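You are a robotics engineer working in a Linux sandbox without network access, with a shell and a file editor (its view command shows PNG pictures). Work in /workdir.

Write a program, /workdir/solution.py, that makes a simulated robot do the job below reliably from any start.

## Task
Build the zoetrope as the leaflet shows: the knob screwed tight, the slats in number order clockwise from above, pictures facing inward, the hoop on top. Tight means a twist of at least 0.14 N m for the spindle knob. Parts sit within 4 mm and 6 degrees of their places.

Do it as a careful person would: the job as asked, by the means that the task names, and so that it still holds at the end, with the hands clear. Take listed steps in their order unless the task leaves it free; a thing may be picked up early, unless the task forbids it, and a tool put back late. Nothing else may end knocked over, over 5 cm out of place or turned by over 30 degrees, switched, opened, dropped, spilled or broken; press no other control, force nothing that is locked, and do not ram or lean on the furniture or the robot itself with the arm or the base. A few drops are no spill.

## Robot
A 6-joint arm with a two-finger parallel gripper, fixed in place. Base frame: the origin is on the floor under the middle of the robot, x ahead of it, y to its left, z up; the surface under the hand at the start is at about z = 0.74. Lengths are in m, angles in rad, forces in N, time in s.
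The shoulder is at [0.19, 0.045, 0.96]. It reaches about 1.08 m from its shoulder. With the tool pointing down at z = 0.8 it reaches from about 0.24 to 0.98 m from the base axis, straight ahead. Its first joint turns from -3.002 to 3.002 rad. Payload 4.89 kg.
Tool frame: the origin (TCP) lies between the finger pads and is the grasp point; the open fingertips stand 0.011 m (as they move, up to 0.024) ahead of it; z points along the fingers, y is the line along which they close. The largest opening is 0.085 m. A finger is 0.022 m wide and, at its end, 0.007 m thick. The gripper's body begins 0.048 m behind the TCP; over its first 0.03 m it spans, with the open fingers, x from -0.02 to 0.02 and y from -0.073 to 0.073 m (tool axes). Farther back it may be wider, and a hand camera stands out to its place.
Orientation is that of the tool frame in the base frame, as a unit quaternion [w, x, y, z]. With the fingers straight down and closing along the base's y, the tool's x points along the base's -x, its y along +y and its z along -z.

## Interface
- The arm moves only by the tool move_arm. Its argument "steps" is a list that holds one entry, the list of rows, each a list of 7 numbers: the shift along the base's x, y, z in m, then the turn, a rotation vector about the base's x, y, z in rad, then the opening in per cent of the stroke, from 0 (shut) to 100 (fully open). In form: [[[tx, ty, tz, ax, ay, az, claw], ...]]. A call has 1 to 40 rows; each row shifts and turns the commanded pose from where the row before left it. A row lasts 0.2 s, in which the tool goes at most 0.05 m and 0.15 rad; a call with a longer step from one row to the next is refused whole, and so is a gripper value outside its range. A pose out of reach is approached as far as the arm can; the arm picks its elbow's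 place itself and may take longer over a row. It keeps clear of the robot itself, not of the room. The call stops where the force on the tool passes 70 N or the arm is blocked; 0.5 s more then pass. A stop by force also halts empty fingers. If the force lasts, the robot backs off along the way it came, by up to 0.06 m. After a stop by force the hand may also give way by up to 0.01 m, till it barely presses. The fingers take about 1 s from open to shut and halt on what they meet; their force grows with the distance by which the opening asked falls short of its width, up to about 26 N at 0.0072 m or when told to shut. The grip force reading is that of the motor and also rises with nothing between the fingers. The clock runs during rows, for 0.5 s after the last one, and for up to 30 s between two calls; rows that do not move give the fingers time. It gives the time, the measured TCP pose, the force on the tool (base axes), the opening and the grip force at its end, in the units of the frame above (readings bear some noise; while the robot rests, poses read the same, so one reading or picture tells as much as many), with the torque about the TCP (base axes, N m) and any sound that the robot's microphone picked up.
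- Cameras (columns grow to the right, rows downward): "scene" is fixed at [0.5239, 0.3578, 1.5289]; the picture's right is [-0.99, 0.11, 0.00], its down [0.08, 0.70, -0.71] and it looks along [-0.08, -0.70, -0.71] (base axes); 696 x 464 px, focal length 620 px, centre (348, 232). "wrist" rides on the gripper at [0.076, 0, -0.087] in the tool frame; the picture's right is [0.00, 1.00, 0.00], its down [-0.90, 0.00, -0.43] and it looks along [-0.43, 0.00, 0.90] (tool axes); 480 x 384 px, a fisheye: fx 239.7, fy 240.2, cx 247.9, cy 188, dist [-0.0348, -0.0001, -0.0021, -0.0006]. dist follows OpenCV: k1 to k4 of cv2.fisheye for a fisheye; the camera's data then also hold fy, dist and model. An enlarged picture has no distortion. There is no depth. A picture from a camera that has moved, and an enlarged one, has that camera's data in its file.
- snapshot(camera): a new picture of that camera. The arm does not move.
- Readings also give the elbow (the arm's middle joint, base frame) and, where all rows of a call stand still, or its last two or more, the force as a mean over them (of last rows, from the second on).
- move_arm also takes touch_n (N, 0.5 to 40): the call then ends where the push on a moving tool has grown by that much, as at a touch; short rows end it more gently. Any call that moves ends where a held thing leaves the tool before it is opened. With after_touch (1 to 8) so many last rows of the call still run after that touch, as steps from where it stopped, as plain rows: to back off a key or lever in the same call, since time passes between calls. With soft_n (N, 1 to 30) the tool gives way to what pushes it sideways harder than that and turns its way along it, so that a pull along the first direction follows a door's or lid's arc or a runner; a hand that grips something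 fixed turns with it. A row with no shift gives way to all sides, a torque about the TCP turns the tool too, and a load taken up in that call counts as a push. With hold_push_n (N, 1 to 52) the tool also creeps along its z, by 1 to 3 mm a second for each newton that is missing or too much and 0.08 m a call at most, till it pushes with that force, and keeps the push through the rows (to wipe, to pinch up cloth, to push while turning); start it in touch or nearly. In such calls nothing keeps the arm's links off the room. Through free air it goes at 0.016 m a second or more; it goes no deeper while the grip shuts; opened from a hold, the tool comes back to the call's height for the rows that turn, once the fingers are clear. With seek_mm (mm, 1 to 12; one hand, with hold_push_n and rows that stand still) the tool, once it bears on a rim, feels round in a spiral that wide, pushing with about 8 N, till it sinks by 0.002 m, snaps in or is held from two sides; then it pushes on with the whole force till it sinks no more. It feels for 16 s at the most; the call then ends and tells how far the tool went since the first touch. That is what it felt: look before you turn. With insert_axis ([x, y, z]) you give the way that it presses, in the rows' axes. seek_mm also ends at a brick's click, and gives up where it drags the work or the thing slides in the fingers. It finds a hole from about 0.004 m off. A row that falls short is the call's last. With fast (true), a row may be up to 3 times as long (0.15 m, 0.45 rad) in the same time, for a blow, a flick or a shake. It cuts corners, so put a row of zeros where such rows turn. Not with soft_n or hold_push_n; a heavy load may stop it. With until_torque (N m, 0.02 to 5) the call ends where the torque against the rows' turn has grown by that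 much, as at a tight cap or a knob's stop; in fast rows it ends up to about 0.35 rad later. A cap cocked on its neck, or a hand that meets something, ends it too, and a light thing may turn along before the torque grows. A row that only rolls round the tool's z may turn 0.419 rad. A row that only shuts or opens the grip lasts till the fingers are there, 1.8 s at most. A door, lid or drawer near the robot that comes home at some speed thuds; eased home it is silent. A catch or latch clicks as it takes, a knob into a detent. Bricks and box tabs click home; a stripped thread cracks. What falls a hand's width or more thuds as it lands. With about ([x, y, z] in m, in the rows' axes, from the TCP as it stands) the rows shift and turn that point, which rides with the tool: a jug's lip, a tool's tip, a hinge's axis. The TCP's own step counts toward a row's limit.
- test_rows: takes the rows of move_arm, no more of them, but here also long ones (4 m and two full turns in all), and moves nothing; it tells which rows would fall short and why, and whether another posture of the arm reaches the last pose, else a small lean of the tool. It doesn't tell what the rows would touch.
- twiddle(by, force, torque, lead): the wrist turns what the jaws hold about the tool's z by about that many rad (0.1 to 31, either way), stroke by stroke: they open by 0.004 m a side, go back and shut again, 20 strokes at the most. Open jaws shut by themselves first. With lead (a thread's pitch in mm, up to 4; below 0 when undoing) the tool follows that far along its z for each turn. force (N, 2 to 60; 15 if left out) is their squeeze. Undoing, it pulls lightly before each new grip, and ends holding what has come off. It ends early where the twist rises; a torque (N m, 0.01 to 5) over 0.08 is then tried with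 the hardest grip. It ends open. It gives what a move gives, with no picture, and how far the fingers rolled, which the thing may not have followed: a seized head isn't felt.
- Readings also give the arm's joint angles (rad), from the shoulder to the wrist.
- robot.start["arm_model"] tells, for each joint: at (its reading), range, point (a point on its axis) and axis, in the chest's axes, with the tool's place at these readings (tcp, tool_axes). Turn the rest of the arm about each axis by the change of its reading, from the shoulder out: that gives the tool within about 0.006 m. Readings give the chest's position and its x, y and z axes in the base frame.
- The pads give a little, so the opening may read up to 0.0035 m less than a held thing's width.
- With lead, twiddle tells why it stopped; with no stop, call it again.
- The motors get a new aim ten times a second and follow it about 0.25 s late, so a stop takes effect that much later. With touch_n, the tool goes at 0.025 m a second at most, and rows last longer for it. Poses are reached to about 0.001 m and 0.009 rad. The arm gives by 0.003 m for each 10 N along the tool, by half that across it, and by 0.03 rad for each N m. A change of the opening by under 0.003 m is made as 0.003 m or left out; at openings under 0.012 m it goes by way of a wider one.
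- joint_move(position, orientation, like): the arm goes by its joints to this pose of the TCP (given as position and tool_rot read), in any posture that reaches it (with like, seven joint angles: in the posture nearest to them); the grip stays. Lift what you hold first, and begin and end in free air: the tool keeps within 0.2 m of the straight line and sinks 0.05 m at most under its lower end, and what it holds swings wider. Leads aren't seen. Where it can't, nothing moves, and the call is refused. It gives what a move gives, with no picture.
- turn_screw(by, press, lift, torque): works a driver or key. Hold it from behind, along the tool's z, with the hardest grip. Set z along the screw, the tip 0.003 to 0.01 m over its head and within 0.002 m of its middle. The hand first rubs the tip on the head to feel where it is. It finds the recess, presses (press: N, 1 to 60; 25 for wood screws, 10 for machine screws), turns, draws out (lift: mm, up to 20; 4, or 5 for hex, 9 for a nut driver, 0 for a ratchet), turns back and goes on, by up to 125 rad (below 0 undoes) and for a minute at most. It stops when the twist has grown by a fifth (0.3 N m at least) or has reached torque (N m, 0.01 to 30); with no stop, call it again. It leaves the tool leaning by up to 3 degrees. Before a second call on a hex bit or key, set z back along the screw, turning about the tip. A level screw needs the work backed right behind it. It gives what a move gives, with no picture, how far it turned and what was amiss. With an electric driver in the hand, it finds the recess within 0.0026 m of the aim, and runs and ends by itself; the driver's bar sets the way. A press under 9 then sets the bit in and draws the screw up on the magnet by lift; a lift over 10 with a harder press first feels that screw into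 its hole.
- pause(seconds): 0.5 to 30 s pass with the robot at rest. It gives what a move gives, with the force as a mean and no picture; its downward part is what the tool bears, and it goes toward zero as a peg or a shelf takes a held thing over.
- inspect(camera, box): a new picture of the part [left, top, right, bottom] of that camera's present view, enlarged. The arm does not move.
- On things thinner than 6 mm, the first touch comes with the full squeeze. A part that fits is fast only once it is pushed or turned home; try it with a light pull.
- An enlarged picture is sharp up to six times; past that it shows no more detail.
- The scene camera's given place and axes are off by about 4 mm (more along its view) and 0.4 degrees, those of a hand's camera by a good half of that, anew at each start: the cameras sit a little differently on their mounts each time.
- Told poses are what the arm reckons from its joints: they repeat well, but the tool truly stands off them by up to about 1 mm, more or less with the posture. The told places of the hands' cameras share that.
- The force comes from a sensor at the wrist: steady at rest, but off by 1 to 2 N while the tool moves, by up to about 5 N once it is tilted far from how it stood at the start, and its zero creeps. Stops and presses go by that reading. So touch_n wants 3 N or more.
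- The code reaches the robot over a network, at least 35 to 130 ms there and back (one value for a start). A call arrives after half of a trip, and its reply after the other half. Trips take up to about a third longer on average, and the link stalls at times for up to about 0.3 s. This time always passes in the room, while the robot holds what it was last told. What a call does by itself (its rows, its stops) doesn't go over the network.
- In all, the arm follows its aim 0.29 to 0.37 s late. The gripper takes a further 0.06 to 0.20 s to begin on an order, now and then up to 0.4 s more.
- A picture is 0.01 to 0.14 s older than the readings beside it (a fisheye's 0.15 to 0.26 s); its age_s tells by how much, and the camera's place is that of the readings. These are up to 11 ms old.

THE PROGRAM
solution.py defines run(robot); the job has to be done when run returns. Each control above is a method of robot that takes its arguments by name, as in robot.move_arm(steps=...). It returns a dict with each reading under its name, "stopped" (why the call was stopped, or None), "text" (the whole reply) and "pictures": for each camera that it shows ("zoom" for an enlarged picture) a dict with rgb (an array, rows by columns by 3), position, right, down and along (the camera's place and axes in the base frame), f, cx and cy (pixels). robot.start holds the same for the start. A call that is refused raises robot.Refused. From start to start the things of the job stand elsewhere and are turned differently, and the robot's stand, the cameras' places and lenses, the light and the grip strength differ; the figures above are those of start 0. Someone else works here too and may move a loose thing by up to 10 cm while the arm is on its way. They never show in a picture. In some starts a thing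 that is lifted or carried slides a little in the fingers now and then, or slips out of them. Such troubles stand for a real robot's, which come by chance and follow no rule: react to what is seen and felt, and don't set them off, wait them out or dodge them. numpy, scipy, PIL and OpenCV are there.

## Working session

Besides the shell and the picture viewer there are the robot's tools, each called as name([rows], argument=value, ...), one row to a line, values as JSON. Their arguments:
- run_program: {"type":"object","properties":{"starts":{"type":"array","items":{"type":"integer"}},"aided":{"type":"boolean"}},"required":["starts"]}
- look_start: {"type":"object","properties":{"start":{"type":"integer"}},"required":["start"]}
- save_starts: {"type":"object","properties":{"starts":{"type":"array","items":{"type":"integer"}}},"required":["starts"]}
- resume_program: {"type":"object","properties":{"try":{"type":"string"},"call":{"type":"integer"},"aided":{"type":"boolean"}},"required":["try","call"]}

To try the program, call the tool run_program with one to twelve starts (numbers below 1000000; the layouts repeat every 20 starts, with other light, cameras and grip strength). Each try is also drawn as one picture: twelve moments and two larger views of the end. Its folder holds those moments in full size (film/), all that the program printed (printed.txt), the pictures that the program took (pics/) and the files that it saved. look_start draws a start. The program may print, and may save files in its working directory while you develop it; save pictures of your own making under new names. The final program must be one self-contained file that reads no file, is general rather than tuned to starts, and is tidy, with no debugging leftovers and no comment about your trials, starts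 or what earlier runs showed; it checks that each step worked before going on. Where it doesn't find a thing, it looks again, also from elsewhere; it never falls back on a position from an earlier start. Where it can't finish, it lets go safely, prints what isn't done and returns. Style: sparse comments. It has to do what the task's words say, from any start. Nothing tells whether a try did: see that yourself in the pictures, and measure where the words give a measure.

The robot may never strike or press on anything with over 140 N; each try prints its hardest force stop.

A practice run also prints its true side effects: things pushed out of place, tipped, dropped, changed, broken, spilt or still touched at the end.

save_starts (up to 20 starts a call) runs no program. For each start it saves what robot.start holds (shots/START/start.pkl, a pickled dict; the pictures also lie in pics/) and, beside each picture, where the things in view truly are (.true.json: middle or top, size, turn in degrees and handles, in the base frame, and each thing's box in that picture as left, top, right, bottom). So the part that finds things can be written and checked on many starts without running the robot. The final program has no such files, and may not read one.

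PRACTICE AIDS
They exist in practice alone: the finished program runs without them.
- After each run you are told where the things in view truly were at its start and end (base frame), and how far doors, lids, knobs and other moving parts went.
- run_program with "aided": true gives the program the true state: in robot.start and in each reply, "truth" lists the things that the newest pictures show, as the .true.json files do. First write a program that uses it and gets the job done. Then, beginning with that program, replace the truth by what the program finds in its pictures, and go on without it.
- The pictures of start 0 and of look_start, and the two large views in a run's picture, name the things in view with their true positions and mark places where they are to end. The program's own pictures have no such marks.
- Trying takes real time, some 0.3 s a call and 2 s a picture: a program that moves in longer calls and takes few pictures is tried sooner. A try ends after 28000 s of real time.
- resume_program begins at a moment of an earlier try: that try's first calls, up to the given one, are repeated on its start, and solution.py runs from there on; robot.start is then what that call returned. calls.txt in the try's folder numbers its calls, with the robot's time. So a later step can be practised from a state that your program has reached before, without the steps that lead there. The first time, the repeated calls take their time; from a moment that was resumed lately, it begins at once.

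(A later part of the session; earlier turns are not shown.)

```bash
cd /workdir && cat src/core.py
```

```text
"""Builds the zoetrope: stacks the spindle, tightens the knob, sets the slats, lays the hoop on."""
from collections import namedtuple
from functools import partial
from itertools import product

import cv2
import numpy as np
from scipy.optimize import linear_sum_assignment
from scipy.spatial.transform import Rotation

UP = np.array([0.0, 0.0, 1.0])
TABLE = 0.74
MAT = TABLE + 0.008

# face and hole: the radii of a ring's upper edges; upper and lower: its edges' heights from its middle;
# depth: how far past its middle the fingertips go; enough: the share of its outline that shows it on the spindle.
Kind = namedtuple("Kind", "name radius height face hole upper lower depth enough")
COLUMN = Kind("wooden column", 0.016, 0.030, 0.0160, 0.0055, 0.0144, -0.0131, 0.0, 0.45)
COLLAR = Kind("brass collar", 0.012, 0.008, 0.01143, 0.0061, 0.0040, -0.0036, 0.003, 0.5)
BEARING = Kind("ball bearing", 0.014, 0.009, 0.01344, 0.0061, 0.0045, -0.0024, 0.0035, 0.6)
KNOB = Kind("knob", 0.014, 0.015, 0.0133, 0.0043, 0.0075, -0.0033, 0.002, 0.4)
BASE_RADIUS, BASE_RIM, SHOULDER, SPINDLE_TIP = 0.070, 0.7457, 0.842, 0.8587
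DRUM_RADIUS, DRUM_THICK, HUB_RADIUS, DRUM_FACE = 0.087, 0.016, 0.016, 0.8205
SLOT_CIRCLE, SLOT_LONG, SLOT_WIDE, SLOT_DEEP = 0.074, 0.0346, 0.0043, 0.0118
SLAT = np.array([0.034, 0.004, 0.090])
SLAT_TOP = DRUM_FACE - SLOT_DEEP + SLAT[2]
RACK_TOP, RACK_SLOT = 0.761, (0.0354, 0.005)
FLOORS = TABLE, MAT, RACK_TOP, DRUM_FACE
HOOP_OUTER, HOOP_INNER, HOOP_HEIGHT, HOOP_LID = 0.0872, 0.066, 0.014, 0.006

STROKE = 0.085
WRIST_RANGE = 2.98
CAMERA_AT = np.array([0.0758, 0.0, -0.0859])
CAMERA_AXES = np.array([[0, 1, 0], [-0.90236, 0, -0.43098], [-0.43098, 0, 0.90236]]).T
CLEAR_OF_FINGERS = 0.08
FISHEYE = dict(f=240.0, cx=247.9, cy=188.0, dist=[-0.0348, -0.0001, -0.0021, -0.0006])


class Trouble(Exception):
    """A step that could not be done."""


def unit(v):
    v = np.asarray(v, float)
    return v / np.maximum(np.linalg.norm(v, axis=-1, keepdims=True), 1e-12)


def wrap(a):
    return (a + np.pi) % (2 * np.pi) - np.pi


def heading(a):
    return np.stack([np.cos(a), np.sin(a), np.zeros_like(a)], -1)


def bearing_of(v):
    return float(np.arctan2(v[1], v[0]))


def at_height(p, z):
    return np.array([p[0], p[1], z])


def apart(p, q):
    return float(np.hypot(p[0] - q[0], p[1] - q[1]))


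def turn(rotvec):
    return Rotation.from_rotvec(rotvec).as_matrix()


def rotvec_of(R):
    return Rotation.from_matrix(R).as_rotvec()


def swing(a, b):
    """The shortest rotation vector that takes the direction a to b."""
    axis = np.cross(a, b)
    return unit(axis) * np.arctan2(np.linalg.norm(axis), np.dot(a, b))


def down(yaw, lean=0.0):
    """Fingers down, the camera looking along yaw; lean raises the camera's side."""
    R = np.column_stack([-heading(yaw), heading(yaw + np.pi / 2), -UP])
    return turn(R[:, 1] * lean) @ R


def yaw_and_tilt(R):
    tilt = swing(-UP, R[:, 2])
    return bearing_of(-(turn(-tilt) @ R)[:, 0]), tilt


def fingertip(width):
    """How far the fingertips stand ahead of the TCP at this opening."""
    return np.sqrt(0.05715 ** 2 - (width / 2 - 0.0051) ** 2) - 0.0327


class Arm:
    def __init__(self, robot):
        self.robot = robot
        self.read(robot.start)
        self.aim = self.p, self.R
        self.claw = float(np.clip(100 * self.width / STROKE, 0, 100))

    def read(self, reply):
        self.reply = reply
        self.p = np.array(reply["position"], float)
        self.R = Rotation.from_quat(np.roll(reply["tool_rot"], -1)).as_matrix()
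        self.width = reply["gripper_width"]
        self.joints = reply["joint angles"]
        self.force = np.array(reply.get("mean force", reply["contact_force"]), float)

    @staticmethod
    def shoulder(p, R):
        wrist = p - 0.242 * R[:, 2] - [0.06, 0, 0]
        return bearing_of(wrist) - np.arcsin(min(1.0, 0.1326 / np.hypot(wrist[0], wrist[1])))

    def link(self, p, R):
        """From the middle of the wrist toward the forearm's end."""
        return unit(np.cross(heading(self.shoulder(p, R) + np.pi / 2), R[:, 2]))

    def wrist(self, p, R):
        """The last joint's angle at this pose."""
        link = self.link(p, R)
        return float(np.arctan2(-link @ R[:, 1], link @ R[:, 0]))

    def rows(self, poses, step, swivel):
        """Rows through the poses, turning the way that the wrist's range allows."""
        (p0, R0), rows = self.aim, []
        roll0 = self.joints[-1] + wrap(self.wrist(p0, R0) - self.joints[-1])
        for p1, R1 in poses:
            (yaw0, tilt0), (yaw1, tilt1) = yaw_and_tilt(R0), yaw_and_tilt(R1)
            roll1 = self.wrist(p1, R1)
            sweep = self.shoulder(p1, R1) - self.shoulder(p0, R0) - (roll1 - roll0)
            sweep += wrap(yaw1 - yaw0 - sweep)
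            bend = np.linalg.norm(tilt1 - tilt0)
            n = int(np.ceil(max(1, np.linalg.norm(p1 - p0) / step, (abs(sweep) + bend) / swivel, bend / 0.15)))
            for s in np.arange(1, n + 1) / n:
                R = turn(tilt0 + s * (tilt1 - tilt0)) @ down(yaw0 + s * sweep)
                rows.append([*((p1 - p0) / n).tolist(), *rotvec_of(R @ R0.T).tolist(), self.claw])
                R0 = R
            p0, roll0 = p1, roll1
            rows += self.still(1) if n > 1 and p1 is not poses[-1][0] else []
        return rows

    def reaches(self, *poses):
        if any(abs(self.wrist(p, R)) > WRIST_RANGE for p, R in poses):
            return False
        rows = self.rows(poses, 0.12, 0.8)
        try:
            return "would fall short" not in self.robot.test_rows(steps=[rows])["text"]
        except self.robot.Refused:
            return False

    def send(self, rows, **options):
        """Runs the rows; False if they were stopped or fell short."""
        for i in range(0, len(rows), 40):
            self.read(self.robot.move_arm(steps=[rows[i:i + 40]], **options))
            p, R = self.aim
            for row in rows[i:i + 40]:
                p, R = p + row[:3], turn(row[3:6]) @ R
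            self.aim = p, R
            if self.reply["stopped"] or "out of reach" in self.reply["text"]:
                self.aim = self.p, self.R
                return False
            if np.linalg.norm(self.p - p) > 0.002 and np.linalg.norm(self.force) < 4:
                note('ASTRAY', np.round((self.p - p) * 1e3, 1), options)  #DEV
                self.aim = self.p, self.R
        return True

    def still(self, n):
        return [[0.0] * 6 + [self.claw]] * n

    def go(self, *poses, step=0.048, rest=False, opening=None):
        """Moves through the poses; with rest, the arm then stands still enough for a picture."""
        if opening is not None:
            self.claw = float(np.clip(100 * opening / STROKE, 0, 100))
        rows = self.rows(poses, step, 0.36)
        fast = any(np.linalg.norm(r[:3]) > 0.0495 or np.linalg.norm(r[3:6]) > 0.148 for r in rows)
        if not self.send(rows + self.still(rest * (4 if fast else 2)), **({"fast": True} if fast else {})):
            return False
        return np.allclose(self.aim[0], poses[-1][0]) or self.send(self.rows(poses[-1:], 0.02, 0.1) + self.still(2 * rest))

    def feel(self, p, R, force, step=0.005):
        """Moves gently toward the pose; False where it meets something on the way."""
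        return self.send(self.rows([(p, R)], step, 0.1), touch_n=force)

    def seek(self, force, width):
        """Presses down and feels round for the way on."""
        self.read(self.robot.move_arm(steps=[self.still(5)], hold_push_n=force, seek_mm=width, insert_axis=[0, 0, -1]))
        self.aim = self.p, self.aim[1]

    def grip(self, opening):
        self.claw = float(np.clip(100 * opening / STROKE, 0, 100))
        self.send(self.still(1))
        return self.width


def camera_axes(picture):
    u, _, vt = np.linalg.svd(np.column_stack([picture[k] for k in ("right", "down", "along")]))
    return u @ vt


class View:
    """An undistorted picture with its camera; fix corrects the camera's place on its mount."""

    def __init__(self, picture, fix=np.zeros(6)):
        self.image = cv2.GaussianBlur(np.asarray(picture["rgb"], np.float32), (0, 0), 0.8)
        self.f = picture["f"]
        self.centre = np.array([picture["cx"], picture["cy"]]) - 0.5
        self.told = np.array(picture["position"], float), camera_axes(picture)
        self.grains = {}
        self.correct(fix)

    def correct(self, fix):
        p, axes = self.told
        self.p, self.axes = p + axes @ fix[:3], axes @ turn(fix[3:])

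    def pixel(self, points):
        q = (points - self.p) @ self.axes
        return self.centre + self.f * q[..., :2] / np.maximum(q[..., 2:], 1e-3)

    def onto(self, point, z):
        """Where the line of sight through the point meets the height z."""
        return self.p + (point - self.p) * (z - self.p[2]) / (point[2] - self.p[2])

    def grain(self, blur):
        """The direction of the edges, as a vector of twice their normal's angle."""
        if blur not in self.grains:
            light = np.log(self.image + 25)
            gx, gy = (cv2.Sobel(light, -1, *d, scale=1 / 8) for d in ((1, 0), (0, 1)))
            xx, yy, xy = (gx * gx).mean(-1), (gy * gy).mean(-1), (gx * gy).mean(-1)
            field = np.dstack([xx - yy, 2 * xy]) / (xx + yy + 0.025 ** 2)[..., None]
            self.grains[blur] = cv2.GaussianBlur(field, (0, 0), blur)
        return self.grains[blur]

    def inside(self, pixels, margin=1):
        size = np.array(self.image.shape[1::-1])
        return np.all((pixels >= margin) & (pixels <= size - 1 - margin), -1)

    def sample(self, pixels, image=None):
        image = self.image if image is None else image
        grid = np.asarray(pixels, np.float32)
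        flat = np.clip(grid.reshape(-1, grid.shape[-2], 2), -1e4, 1e4)
        out = cv2.remap(image, flat, None, cv2.INTER_LINEAR, borderMode=cv2.BORDER_REPLICATE)
        return out.reshape(grid.shape[:-1] + image.shape[2:])

    def plan(self, centre, half, res):
        """The picture laid on a level plane: colours, where they are valid, and the points."""
        g = np.arange(-half, half + res / 2, res)
        points = centre + np.stack([*np.meshgrid(g, g), np.zeros((len(g), len(g)))], -1)
        pixels = self.pixel(points)
        return self.sample(pixels), self.inside(pixels), points


def fisheye_pixels(slopes):
    across = np.maximum(np.linalg.norm(slopes, axis=-1, keepdims=True), 1e-9)
    t = np.arctan(across)
    t = t * (1 + sum(k * t ** (2 * i + 2) for i, k in enumerate(FISHEYE["dist"])))
    return np.array([FISHEYE["cx"], FISHEYE["cy"]]) + FISHEYE["f"] * t * slopes / across


def around(centre, radius):
    return centre + radius * heading(np.arange(8) * np.pi / 4)


def hand_picture(arm, points):
    """An enlarged picture of the hand camera that takes in these points."""
    q = ((points - arm.p) @ arm.R - CAMERA_AT) @ CAMERA_AXES
    slopes = np.clip(q[:, :2] / np.maximum(q[:, 2:], 0.01), [-1.5, -0.95], [1.5, 0.9])
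    middle, half = (slopes.max(0) + slopes.min(0)) / 2, max(np.ptp(slopes, axis=0).max() / 2, 0.17)
    grid = np.stack(np.meshgrid(*[np.linspace(-half, half, 5)] * 2), -1)
    px = fisheye_pixels(middle + grid)
    box = np.clip([px[:, 0, 0].max(), px[0, :, 1].max(), px[:, -1, 0].min(), px[-1, :, 1].min()], 0, [480, 384] * 2)
    picture = arm.robot.inspect(camera="wrist", box=[int(round(b)) for b in box])["pictures"]["zoom"]
    arm.R = camera_axes(picture) @ CAMERA_AXES.T
    note('pic', arm.p.tolist())  #DEV
    return dict(picture, position=arm.p + arm.R @ CAMERA_AT)
```

```bash
cd /workdir && sed -n 1,480p src/job.py
```

```text
# Points on the hand, its camera and the wrist, in the tool frame.
HAND = np.array([[x, s * y, z] for s in (1, -1) for x, y, z in (
    (0, 0.025, 0.01), (0.015, 0.05, -0.02), (-0.015, 0.05, -0.02), (0.02, 0.073, -0.05), (-0.02, 0.073, -0.05), (-0.04, 0.02, -0.08),
    (0.07, 0.025, -0.06), (0.12, 0.025, -0.06), (0.04, 0.04, -0.18), (-0.04, 0.04, -0.18), (0.06, 0.04, -0.26), (-0.06, 0.04, -0.26))])
SURVEY, OVER_ALL, OVER_SLATS, OVER_SPINDLE, CLOSE_UP = 1.15, 1.06, 1.01, 0.95, 0.87
MOST_LEAN = 1.15
KNOB_START, KNOB_TIGHT, TWIST = 0.8505, 0.843, 0.2
NUDGES = 0.001 * np.array([(0, 0), (0, 0), (0, 0.6), (0, -0.6), (1, 0), (-1, 0), (0, 1.2), (0, -1.2), (2, 0), (-2, 0)])

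Spot = namedtuple("Spot", "place costs examined")


def known_spot(place, kind):
    return Spot(place, {k: 0 if k is kind else np.inf for k in LOOKS}, True)


class Job:
    def __init__(self, robot):
        self.robot, self.arm = robot, Arm(robot)
        self.fix = np.zeros(6)
        self.base = self.drum = self.hoop = self.rack = self.side = self.spare = self.grounds = None
        self.taken = self.held_width = self.yaw = None
        self.spots, self.tall = [], np.zeros((0, 3))
        self.places, self.strays, self.standing, self.unsure = {}, {}, set(), False

    # Moving and looking

    def things(self):
        """What stands about, as upright cylinders: x, y, radius and top."""
        things = [[*spot.place[:2], 0.02, 0.78] for spot in self.spots] + [[*point[:2], 0.03, 1.02] for point in self.tall]
        things += [[*self.base[:2], 0.025, SPINDLE_TIP + 0.01], [*self.drum[:2], DRUM_RADIUS + 0.012, self.drum[2] + 0.005]]
        things += [[*slot_place(self.drum, self.yaw, k)[0][:2], 0.027, SLAT_TOP + 0.01] for k in self.standing]
        if self.rack:
            things += [[*rack_place(*self.rack, i)[:2], 0.03, RACK_TOP + 0.088 * (i in self.places.values())] for i in range(12)]
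            things += [[*point[:2], 0.016, MAT + 0.02] for point in circle(self.hoop, 0.077, n=24)[0]]
        return np.array(things)

    def crowding(self, p, R):
        """How deep the hand and the wrist would be in the things that stand about, or in the table."""
        things = np.vstack([self.things(), [0, 0, 9, MAT + 0.005]])
        points = np.vstack([p + HAND @ R.T, p - 0.242 * R[:, 2] + 0.1 * self.arm.link(p, R) - 0.07 * UP])[:, None]
        inside = things[:, 2] - np.linalg.norm(points[..., :2] - things[:, :2], axis=-1)
        return np.clip(np.minimum(inside, things[:, 3] - points[..., 2]), 0, 0.03).max(1).sum() / 0.03

    def move(self, *poses, **options):
        if not self.arm.go(*poses, **options):
            raise Trouble(self.arm.reply["stopped"] or "the arm fell short")

    def route(self, p, R, height):
        """Up, across and down to the pose, round the robot's body if need be; None if there is no way."""
        start, turned = self.arm.aim
        if any(self.crowding(at_height(start + s * (p - start), height), R) > 0.1 for s in np.linspace(0.1, 0.9, 9)):
            height = max(height, OVER_ALL if apart(start, p) > 0.05 else 0)
        first, last = at_height(start, max(start[2], height)), at_height(p, max(p[2], height))
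        sweep = wrap(bearing_of(last) - bearing_of(first))

        def corner(share, like):
            back = turn((share - 1) * sweep * UP)
            return at_height(apart(like, [0, 0]) * heading(bearing_of(first) + share * sweep), max(first[2], last[2])), back @ R

        for corners in ([], [corner(0.5, first), corner(1, first)], [corner(0, last), corner(0.5, last)]):
            poses = [(first, turned)] * int(first[2] > start[2]) + corners + [(last, R)] * int(last[2] > p[2]) + [(p, R)]
            if self.arm.reaches(*poses):
                return poses

    def travel(self, p, R, height=OVER_SPINDLE, **options):
        poses = self.route(p, R, height)
        if poses is None:
            raise Trouble("the arm finds no way there")
        self.move(*poses, **{"step": 0.048 if self.taken else 0.08, **options})

    def look(self, *points):
        return View(hand_picture(self.arm, np.vstack(points)), self.fix)

    def overlook(self, place, radius, height=SURVEY):
        """A picture of a place, from as nearly above it as the arm gets."""
        yaw = bearing_of(place)
        for shift in (0, 0.06, 0.12, 0.2, 0.3, 0.45):
            p = at_height(place + shift * unit(self.base - place), height)
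            R = down(yaw, -np.arctan2(max(0, (place - p) @ heading(yaw)), height - place[2] + 0.1))
            poses = self.route(p, R, OVER_SPINDLE)
            if poses:
                self.move(*poses, step=0.08, rest=True)
                return self.look(around(place, radius))
        raise Trouble("the arm cannot look there")

    def stereo(self, place, radius, height, yaws, back=0.0):
        """Pictures of a place, looking along the first two of these directions that the arm can take."""
        views = []
        for yaw in yaws:
            poses = self.route(at_height(place - back * heading(yaw), height), down(yaw), height)
            if poses:
                self.move(*poses, step=0.08, rest=True, opening=0.045)
                views.append(self.look(around(place, radius)))
            if len(views) == 2:
                return views
        raise Trouble("the arm cannot look there")

    def table_axes(self):
        """Along the table toward the drum floor's mat, and across it away from the robot."""
        out = unit(np.cross(self.side, UP))
        return unit(self.side * [1, 1, 0]), out * np.sign(out @ self.base)

    def tile(self, i, j):
        along, out = self.table_axes()
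        return at_height(self.base + (0.03 + 0.33 * i) * along + (0.22 * j - 0.05) * out, MAT + 0.004)

    def tiles(self, near):
        grid = [self.tile(i, j) for i in range(-1, 3) for j in range(-1, 3)]
        return sorted((p for p in grid if 0.3 < apart(p, [0, 0]) < 0.95), key=lambda p: apart(p, near))

    # Gripping

    def take(self, p, R, opening, width, height=OVER_SPINDLE):
        arm = self.arm
        self.travel(p - 0.035 * R[:, 2], R, height, opening=opening)
        if not arm.feel(p, R, 5) and np.linalg.norm(arm.p - p) > 0.003:
            note('met', np.round((arm.p - p) @ R * 1e3, 1), arm.force, arm.reply['wrist_torque'])  #DEV
            raise Trouble("the fingers met something")
        arm.grip(0)
        self.taken = p, R, opening
        note('grip', arm.width, np.round((arm.p - p) * 1e3, 1), np.round(arm.force, 1))  #DEV
        if abs(arm.width - width + 0.0005) > min(0.003, width / 2):
            raise Trouble("the fingers did not close on it as they should")
        self.held_width = arm.width
        gripped = arm.p, arm.R
        self.move((p + 0.02 * UP, R), step=0.007)
        return gripped

    def check_held(self):
        if self.arm.width < max(0.002, self.held_width - 0.004):
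            raise Trouble("it has left the fingers")

    def lower(self, p, R, slack):
        """Lowers what is held to the pose's height, feeling round for the way on where it is stopped."""
        arm = self.arm
        for _ in range(3):
            arm.feel(at_height(arm.aim[0], p[2]), R, 5)
            note('lower', np.round((arm.p - p) @ R * 1e3, 1), round(yaw_and_tilt(R)[0], 1))  #DEV
            self.check_held()
            if arm.p[2] > p[2] + slack:
                arm.seek(8, 4)
                note('seek', np.round((arm.p - p) @ R * 1e3, 1), np.round(arm.force, 1))  #DEV
                self.check_held()
            if arm.p[2] < p[2] + slack:
                return
        raise Trouble("it does not go home")

    def line_up(self, point, target, axes=np.eye(3), within=(0.0004, 0.0004)):
        """Makes up for the arm's small misses, till a point that rides with the tool stands over the target."""
        arm = self.arm
        for _ in range(4):
            error = (target - arm.p - arm.R @ point) * [1, 1, 0]
            if np.all(np.abs(error @ axes)[:2] <= within):
                return
            self.move((arm.aim[0] + error, arm.aim[1]), step=0.005)

    def release(self, rise):
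        arm = self.arm
        arm.grip(self.taken[2])
        self.taken = None
        self.move((arm.aim[0] + rise * UP, arm.aim[1]), step=0.02, rest=True)

    def let_go(self):
        """Puts what is still held back where it was, and lifts the hand clear."""
        arm = self.arm
        self.unsure = True
        if self.taken and arm.width > 0.002 and np.linalg.norm(arm.p - self.taken[0]) > 0.01:
            p, R, _ = self.taken
            poses = self.route(p + 0.02 * UP, R, OVER_ALL) or self.route(p + 0.02 * UP, R, OVER_SPINDLE)
            if poses and arm.go(*poses):
                arm.feel(p, R, 4)
        if self.taken:
            arm.grip(self.taken[2])
        self.taken = None
        arm.go((at_height(arm.p, max(arm.p[2], OVER_SPINDLE)), arm.R), step=0.03)

    # Finding things

    def find_large(self, view, near, half):
        """The base, the drum floor and the hoop, as far as this picture shows them."""
        bases = find_round(view, near, half, redness, [(BASE_RADIUS, 0.3)])
        hoops = find_round(view, near, half, redness, [(0.086, 0.3), (0.063, -0.3)])
        drums = [find_drum(view, at_height(p, MAT + DRUM_THICK), 0.02) for p in find_round(view, near, half, woodness, [(DRUM_RADIUS, 0.2)])[:6]]
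        return bases[:1], [drum[0] for drum in drums if drum[3] > 0.6][:1], hoops[:1]

    def get_bearings(self):
        arm, ahead = self.arm, np.array([0.35, -0.2, TABLE])
        found = self.find_large(View(self.robot.snapshot(camera="scene")["pictures"]["scene"]), ahead, 0.8)
        for way in (-0.2, -0.8, -1.4, 0.4):
            if all(found):
                break
            self.base = self.drum = at_height(0.5 * heading(way), TABLE)
            for view in (self.overlook(at_height(0.65 * heading(way), TABLE), 0.35),
                         View(self.robot.snapshot(camera="scene")["pictures"]["scene"])):
                found = [old or new for old, new in zip(found, self.find_large(view, ahead, 0.8))]
        if not all(found):
            raise Trouble("the base, the drum floor and the hoop are not all to be seen")
        self.base, self.drum, self.hoop = (f[0] for f in found)
        self.side = self.drum - self.base
        arm.claw = 50.0
        tiles = [self.tile(i, j) for i, j in ((0, 0), (0, 1), (1, 1), (1, 0))]
        views = [self.overlook(tile, 0.26) for tile in tiles]
        self.grounds = ground_tones(views[0], at_height(self.base, TABLE), views[-1], at_height(self.drum, MAT))
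        for tile, view in zip(tiles, views):
            self.survey(tile, view)
        self.calibrate()

    def sight_drum(self):
        """Finds the loose drum floor from close above: its middle, axis and a slot's direction."""
        axis = UP
        for tile in [None, self.drum] + self.tiles(self.drum):
            if tile is not None:
                view = self.overlook(tile, 0.26)
                drums = (find_fallen_drum(view, p) for p in find_round(view, tile, 0.3, woodness, [(DRUM_RADIUS, 0.2)])[:3])
                drum = next((drum for drum in drums if drum[3] > 0.55), None)
                if not drum:
                    continue
                self.drum, axis = drum[:2]
            *pose, share = find_drum(self.overlook(self.drum, 0.1, self.drum[2] + 0.13), self.drum, 0.016, axis)
            note('drum', np.round(pose[0], 4), np.round(pose[1], 3), round(share, 2))  #DEV
            if share > 0.6:
                self.drum = pose[0]
                return pose
        raise Trouble("the drum floor is not to be seen")

    def calibrate(self):
        """Finds how the hand camera sits on its mount, from the drum floor's slots and the base's rim."""
        self.fix = np.zeros(6)
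        centre, _, yaw = self.sight_drum()
        views = []
        for side, height in ((0, 0.25), (1, 0.11), (0, 0.08), (-1, 0.11)):
            way = bearing_of(centre) + 1.3 * side
            self.move((centre + height * UP - 0.07 * side * heading(way + np.pi / 2), down(way)), rest=True)
            views.append(self.look(around(centre, 0.1)))
        fix, centre, share = calibrate(views, centre, yaw)
        if share < 0.7:
            raise Trouble("the views of the drum floor do not agree")
        self.fix = fix
        view = self.overlook(self.base, 0.095, OVER_SPINDLE)
        rim = at_height(self.base, BASE_RIM)
        rim += search([view], lambda _: circle(rim, BASE_RADIUS), 0.02, 0.002)[1]
        rim, _, share = fit_circle([view], rim, UP, BASE_RADIUS, [0.005, 0.005, 0.008, FIXED, FIXED], (12, 6, 3, 2))
        if share < 0.5:
            raise Trouble("the base's rim is not clear")
        self.fix[:3] += CAMERA_AXES.T @ [0, 0, rim[2] - BASE_RIM]
        self.drum = centre + (BASE_RIM - rim[2]) * UP
        self.spare = at_height(centre, MAT)
        view.correct(self.fix)
        tip = at_height(rim, SPINDLE_TIP)
        tip += search([view], lambda _: circle(tip, 0.003, n=24), 0.001, 0.00025)[1]
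        self.base = at_height((rim + tip) / 2, BASE_RIM)
        note('tip - rim', np.round((tip - rim)[:2] * 1e3, 2))  #DEV
        note('fix', np.round(self.fix, 5), self.base, self.drum, share)  #DEV

    def survey(self, place, view=None):
        """Notes the small things and the tall things round a place."""
        plan = Plan(view or self.overlook(place, 0.26), self.grounds, place, 0.34)
        tall = [p for p in plan.bulky() if apart(p, self.base) > 0.11 and min(apart(p, self.drum), apart(p, self.hoop)) > 0.13]
        on_table = [p for p in tall if (p - self.base) @ self.table_axes()[1] > -0.1]
        self.tall = np.vstack([self.tall[plan.at(plan.valid, self.tall) == 0], *on_table])
        spots = [spot for spot in self.spots if not plan.at(plan.whole, spot.place)]
        for p, costs in plan.spots():
            same = [spot for spot in self.spots if spot.examined and apart(spot.place, p) < 0.012]
            if min(costs.values()) < 16 and apart(p, self.base) > 0.08 and apart(p, self.drum) > 0.09 \
                    and all(apart(p, point) > 0.025 for point in tall):
                spots.append(same[0] if same else Spot(p, costs, False))
        self.spots = spots
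        note('spots', [(np.round(s.place[:2], 3).tolist(), np.minimum(99, np.round(list(s.costs.values()))).astype(int).tolist()) for s in self.spots], len(self.tall))  #DEV

    def survey_stand(self, kind):
        """Notes where this ring may have fallen onto the spindle, the base or the drum floor."""
        places = [self.base] * (kind is not KNOB)
        for middle in [self.base] + [self.drum] * (apart(self.base, self.drum) > 0.01):
            view, shifts = self.overlook(middle, 0.12, 1.0), level_grid(0.096, 0.002)
            shifts = shifts[np.abs(np.linalg.norm(shifts, axis=1) - 0.06) < 0.036]
            centre = at_height(middle, self.floors(middle + [0.05, 0, 0])[0] + kind.height / 2)
            scores = np.max([agreement(view, ring_outline(kind, centre, axis, view.p), shifts, 0.002) for axis in [UP] + tilts(0.25, 4)], 0)
            note('stand', round(scores.max(), 2), shifts[scores.argmax()])  #DEV
            places.append(centre + shifts[scores.argmax()])
        self.spots += [known_spot(place, kind) for place in places]

    def floors(self, place):
        """The heights on which a ring may rest there."""
        if apart(place, self.base) < 0.005:
            return [SHOULDER]
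        if apart(place, self.drum) < DRUM_RADIUS:
            return [self.drum[2]]
        return [BASE_RIM + 0.003, BASE_RIM + 0.008] if apart(place, self.base) < BASE_RADIUS else [TABLE, MAT]

    def examine(self, place):
        """Looks at a small thing from two sides: its kind, middle and axis, and the two views."""
        floors = self.floors(place)
        place = at_height(place, floors[-1] + 0.004)
        p = at_height(place, max(floors[0] + CLOSE_UP - TABLE, (SPINDLE_TIP + 0.045) * (apart(place, self.base) < 0.1)))
        yaws = bearing_of(place) + 0.3 * np.arange(-9, 9)
        costs = np.array([self.crowding(p, down(yaw)) + 0.02 * abs(yaw - bearing_of(place)) for yaw in yaws])
        first = np.argmin(np.convolve(costs, np.ones(5), "valid"))
        self.travel(p, down(yaws[first]), opening=0.045, rest=True)
        views = [self.look(around(place, 0.055))]
        self.move((p, down(yaws[first + 4])), rest=True)
        views.append(self.look(around(place, 0.055)))
        for reach in (0.012, 0.028):
            fits = {kind: find_ring(views, kind, place, reach, floors) for kind in LOOKS}
            kind = max(fits, key=lambda k: fits[k][2])
            if fits[kind][2] > 0.6:
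                break
        centre, axis, share = fits[kind]
        note('examine', np.round([f[2] for f in fits.values()], 2), np.round(centre, 4), np.round(axis, 2))  #DEV
        if axis[2] > np.cos(0.1):
            centre, axis = at_height(centre, min(floors, key=lambda z: abs(z + kind.height / 2 - centre[2])) + kind.height / 2), UP
        return kind if share > (0.4 if floors[0] == TABLE else 0.55) and centre[2] > floors[0] else None, centre, axis, views

    def find(self, kind):
        """Examines the likely spots; where the thing is at none, looks about afresh, and at last at the unlikely ones."""
        near = min(self.spots, key=lambda spot: spot.costs[kind]).place if self.spots else self.drum
        surveys = [partial(self.survey, tile) for tile in [near] + self.tiles(near)]
        surveys.insert(2, partial(self.survey_stand, kind))
        for survey, doubt in [(None, 10)] + [(survey, 12) for survey in surveys] + [(None, np.inf)]:
            if survey:
                survey()
            for spot in sorted((spot for spot in self.spots if spot.costs[kind] < doubt), key=lambda spot: spot.costs[kind])[:6]:
                self.spots = [other for other in self.spots if other is not spot]
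                found, centre, axis, views = self.examine(spot.place)
                if found is kind:
                    return centre, axis, views
                self.spots.append(known_spot(centre if found else spot.place, found))
        self.spots = []
        raise Trouble("it is not to be seen")

    # The spindle

    def choose_grasp(self, kind, centre, axis, views):
        """The pose that takes a ring most nearly along its axis with room for the fingers and the hand."""
        floor = centre[2] - rest_height(kind, axis)
        plans = [Plan(view, self.grounds, at_height(centre, floor + 0.004), 0.05, 0.001) for view in views]
        odd = np.minimum(plans[0].odd, plans[1].odd)
        if axis[2] > 0.99 and floor < MAT - 0.004 and kind is not COLUMN:
            odd = np.maximum(odd, plans[0].mat * plans[1].mat)
        pads = np.array([[x, s * (kind.radius + y), 0] for s in (1, -1) for x in np.arange(-12, 13, 2) * 0.001 for y in np.arange(3, 16, 2) * 0.001])
        ends = [axis, -axis] if axis[2] < 0.3 else [axis]
        if axis[2] > 0.999:
            poses = [(axis, down(yaw, lean)) for yaw in np.arange(36) * np.pi / 18 for lean in (0, 0.45)]
        else:
            poses = [(end, down(bearing_of(axis) + flip, lean)) for end in ends for flip in (0, np.pi) for lean in np.arange(-0.55, 1.0, 0.05)]
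        options = []
        for end, R in poses:
            lean, left = np.arcsin(R[2, 0]), np.arctan2(end @ R[:, 0], -end @ R[:, 2])
            depth = min(kind.depth if abs(left) < 0.3 else 0.005, (centre[2] - floor - 0.001 - 0.011 * abs(np.sin(lean))) / np.cos(lean))
            p = centre - (fingertip(2 * kind.radius) - depth) * R[:, 2]
            cost = 3 * self.crowding(p, R) + 20 * plans[0].at(odd, centre + pads @ R.T).mean() * (kind is not COLUMN or axis[2] < 0.9)
            if -0.7 < left < 1.2:
                options.append((cost + 2 * abs(left) + 0.03 * abs(self.arm.wrist(p, R)), p, R, end))
        for cost, p, R, end in sorted(options, key=lambda o: o[0]):
            if self.arm.reaches((at_height(p, CLOSE_UP), R), (p, R)):
                note('grasp', round(cost, 2), 'yaw', round(yaw_and_tilt(R)[0], 2), 'lean', round(np.arcsin(R[2, 0]), 2), 'crowd', round(self.crowding(p, R), 2))  #DEV
                return p, R, end
        raise Trouble("there is no way to grip it")

    def over_spindle(self, grip, yaw, height):
        """The pose that holds a thing upright on the spindle's line; grip is its lowest middle and its axis in the tool frame."""
        R = down(yaw, np.arctan2(grip[1][0], -grip[1][2]))
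        R = turn(swing(R @ grip[1], UP)) @ R
        return at_height(self.base, height) - R @ grip[0], R

    def carry_over(self, grip, height, seat):
        """Brings what is held over the spindle, turned the way that leaves the hand most room."""
        def cost(yaw):
            p, R = self.over_spindle(grip, yaw, seat)
            return self.crowding(p, R) + 0.2 * abs(self.arm.wrist(p, R)) + 0.1 * abs(self.arm.wrist(p, R) - self.arm.joints[-1])

        for yaw in sorted(np.arange(24) * np.pi / 12, key=cost):
            p, R = self.over_spindle(grip, yaw, height)
            poses = self.route(p, R, p[2])
            if poses and self.arm.reaches(*poses, self.over_spindle(grip, yaw, seat)):
                self.move(*poses, rest=True)
                self.check_held()
                return yaw
        raise Trouble("the arm cannot bring it over the spindle")

    def in_hand(self, point, axis, pose=None):
        p, R = pose or (self.arm.p, self.arm.R)
        return (point - p) @ R, axis @ R

    def in_room(self, grip):
        return self.arm.p + self.arm.R @ grip[0], self.arm.R @ grip[1]

    def thread(self, grip, yaw, seat, slack):
        """Slides what is held down the spindle, as far as the palm lets it."""
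        arm = self.arm
        self.move(self.over_spindle(grip, yaw, SPINDLE_TIP + 0.005))
        self.line_up(grip[0], self.base, within=(0.0007, 0.0007))
        if seat < SHOULDER and arm.feel(arm.aim[0] + (SHOULDER - SPINDLE_TIP) * UP, arm.aim[1], 5):
            self.line_up(grip[0], self.base)
        lean = np.arccos(-grip[1][2])
        room = min(0.075, 0.047 / np.cos(lean)) - grip[0] @ grip[1]
        self.lower(*self.over_spindle(grip, yaw, max(seat + 0.0005, SPINDLE_TIP - room)), slack)

    def fetch_ring(self, kind, seat):
        """Takes a ring and slides it onto the spindle; the fingers still hold it."""
        centre, axis, views = self.find(kind)
        p, R, axis = self.choose_grasp(kind, centre, axis, views)
        self.spots.append(known_spot(centre, kind))
        gripped = self.take(p, R, 2 * kind.radius + 0.009, 2 * kind.radius, CLOSE_UP)
        foot, axis = self.in_hand(centre - kind.height / 2 * axis, axis, gripped)
        grip = foot * [1, 0, 1], unit(axis * [1, 0, 1])
        yaw = self.carry_over(grip, SPINDLE_TIP + 0.02, seat)
        foot, axis = self.in_room(grip)
        centre = foot + kind.height / 2 * axis
        view = self.look(around(centre, 0.035), around(at_height(self.base, SPINDLE_TIP), 0.01))
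        centre = centre + search([view], lambda _: ring_outline(kind, centre, axis, view.p), 0.005, 0.0005)[1]
        centre, seen_axis, share = fit_ring([view], kind, centre, axis, [0.001, 0.001, 0.00002, 0.01, 0.01])
        note('in hand', np.round((self.in_hand(centre - kind.height / 2 * seen_axis, axis)[0] - grip[0]) * 1e3, 1), np.round(seen_axis @ self.arm.R - grip[1], 3), round(share, 2))  #DEV
        if share > 0.35:
            grip = self.in_hand(centre - kind.height / 2 * seen_axis, seen_axis)
        self.thread(grip, yaw, seat, 0.003 if kind is KNOB else 0.006)
        self.spots.pop()

    def on_seat(self, kind, seat, slack=0.003):
        """The height of the ring's foot if it is seen on the spindle about there."""
        centre = at_height(self.base, seat + kind.height / 2)
        for side in (0, 1.5, -1.5):
            self.travel(at_height(self.base, SPINDLE_TIP + 0.045), down(bearing_of(self.base) + side), SPINDLE_TIP + 0.045, opening=0.04, rest=True)
            view = self.look(around(centre, 0.035))
            guesses = centre + np.outer(np.arange(0.003 - slack, slack - 0.002, 0.004), UP)
            seen, _, share = max((fit_upright_ring(view, kind, guess) for guess in guesses), key=lambda f: f[2])
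            note('seat', np.round((seen - centre) * 1e3, 1), round(share, 2))  #DEV
            if share > kind.enough and abs(seen[2] - centre[2]) < slack:
                self.base = at_height(seen, BASE_RIM)
                return seen[2] - kind.height / 2

    def stack_ring(self, kind, seat):
        if self.unsure and self.on_seat(kind, seat):
            return
        self.fetch_ring(kind, seat)
        self.release(SPINDLE_TIP + 0.045 - self.arm.p[2])
        if not self.on_seat(kind, seat):
            raise Trouble("it is not seen on its seat")

    def drum_on_spindle(self):
        """The drum floor's middle, axis and a slot's direction if it is on its seat or caught on the spindle's shoulder."""
        self.travel(at_height(self.base, 0.96), down(bearing_of(self.base)), rest=True)
        view = self.look(around(at_height(self.base, DRUM_FACE), 0.11))
        for height in (DRUM_FACE, SHOULDER + DRUM_THICK):
            *pose, share = find_drum(view, at_height(self.base, height), 0.006)
            note('drum on', np.round((pose[0] - at_height(self.base, height)) * 1e3, 1), np.round(pose[1], 3), round(share, 2))  #DEV
            if share > 0.5:
                return pose

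    def fetch_drum(self, centre, axis):
        R = turn(swing(UP, axis)) @ down(bearing_of(centre))
        gripped = self.take(centre + (0.0015 + fingertip(2 * HUB_RADIUS)) * axis, R, 2 * HUB_RADIUS + 0.012, 2 * HUB_RADIUS, CLOSE_UP)
        foot, axis = self.in_hand(centre - DRUM_THICK * axis, axis, gripped)
        grip, seat = (foot * [1, 0, 1], axis), DRUM_FACE - DRUM_THICK
        yaw = self.carry_over(grip, SPINDLE_TIP + 0.02, seat)
        foot, axis = self.in_room(grip)
        view = self.look(around(foot + DRUM_THICK * axis, 0.09))
        centre, axis, _, share = find_drum(view, foot + DRUM_THICK * axis, 0.006, axis, lambda yaw: self.unhidden(drum_outline(foot + DRUM_THICK * axis, yaw)[0], view))
        note('in hand', np.round((self.in_hand(centre - DRUM_THICK * axis, axis)[0] - grip[0]) * 1e3, 1), np.round(axis @ self.arm.R - grip[1], 3), round(share, 2))  #DEV
        if share > 0.5:
            grip = self.in_hand(centre - DRUM_THICK * axis, axis)
        self.thread(grip, yaw, seat, 0.005)
        self.release(0.05)

    def stack_drum(self):
        found = self.unsure and self.drum_on_spindle()
        if not found or found[0][2] > DRUM_FACE + 0.003:
            self.fetch_drum(*(found or self.sight_drum())[:2])
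            found = self.drum_on_spindle()
        if not found or found[0][2] > DRUM_FACE + 0.003:
            raise Trouble("it is not seen on its seat")
        self.drum, self.base, self.yaw = at_height(found[0], DRUM_FACE), at_height(found[0], BASE_RIM), found[2]

    def fingers(self):
        """A box round each finger."""
        arm = self.arm
        return [(arm.p + arm.R @ [0, s * (arm.width / 2 + 0.012), -0.025], arm.R, np.array([0.013, 0.0135, 0.05])) for s in (1, -1)]
```

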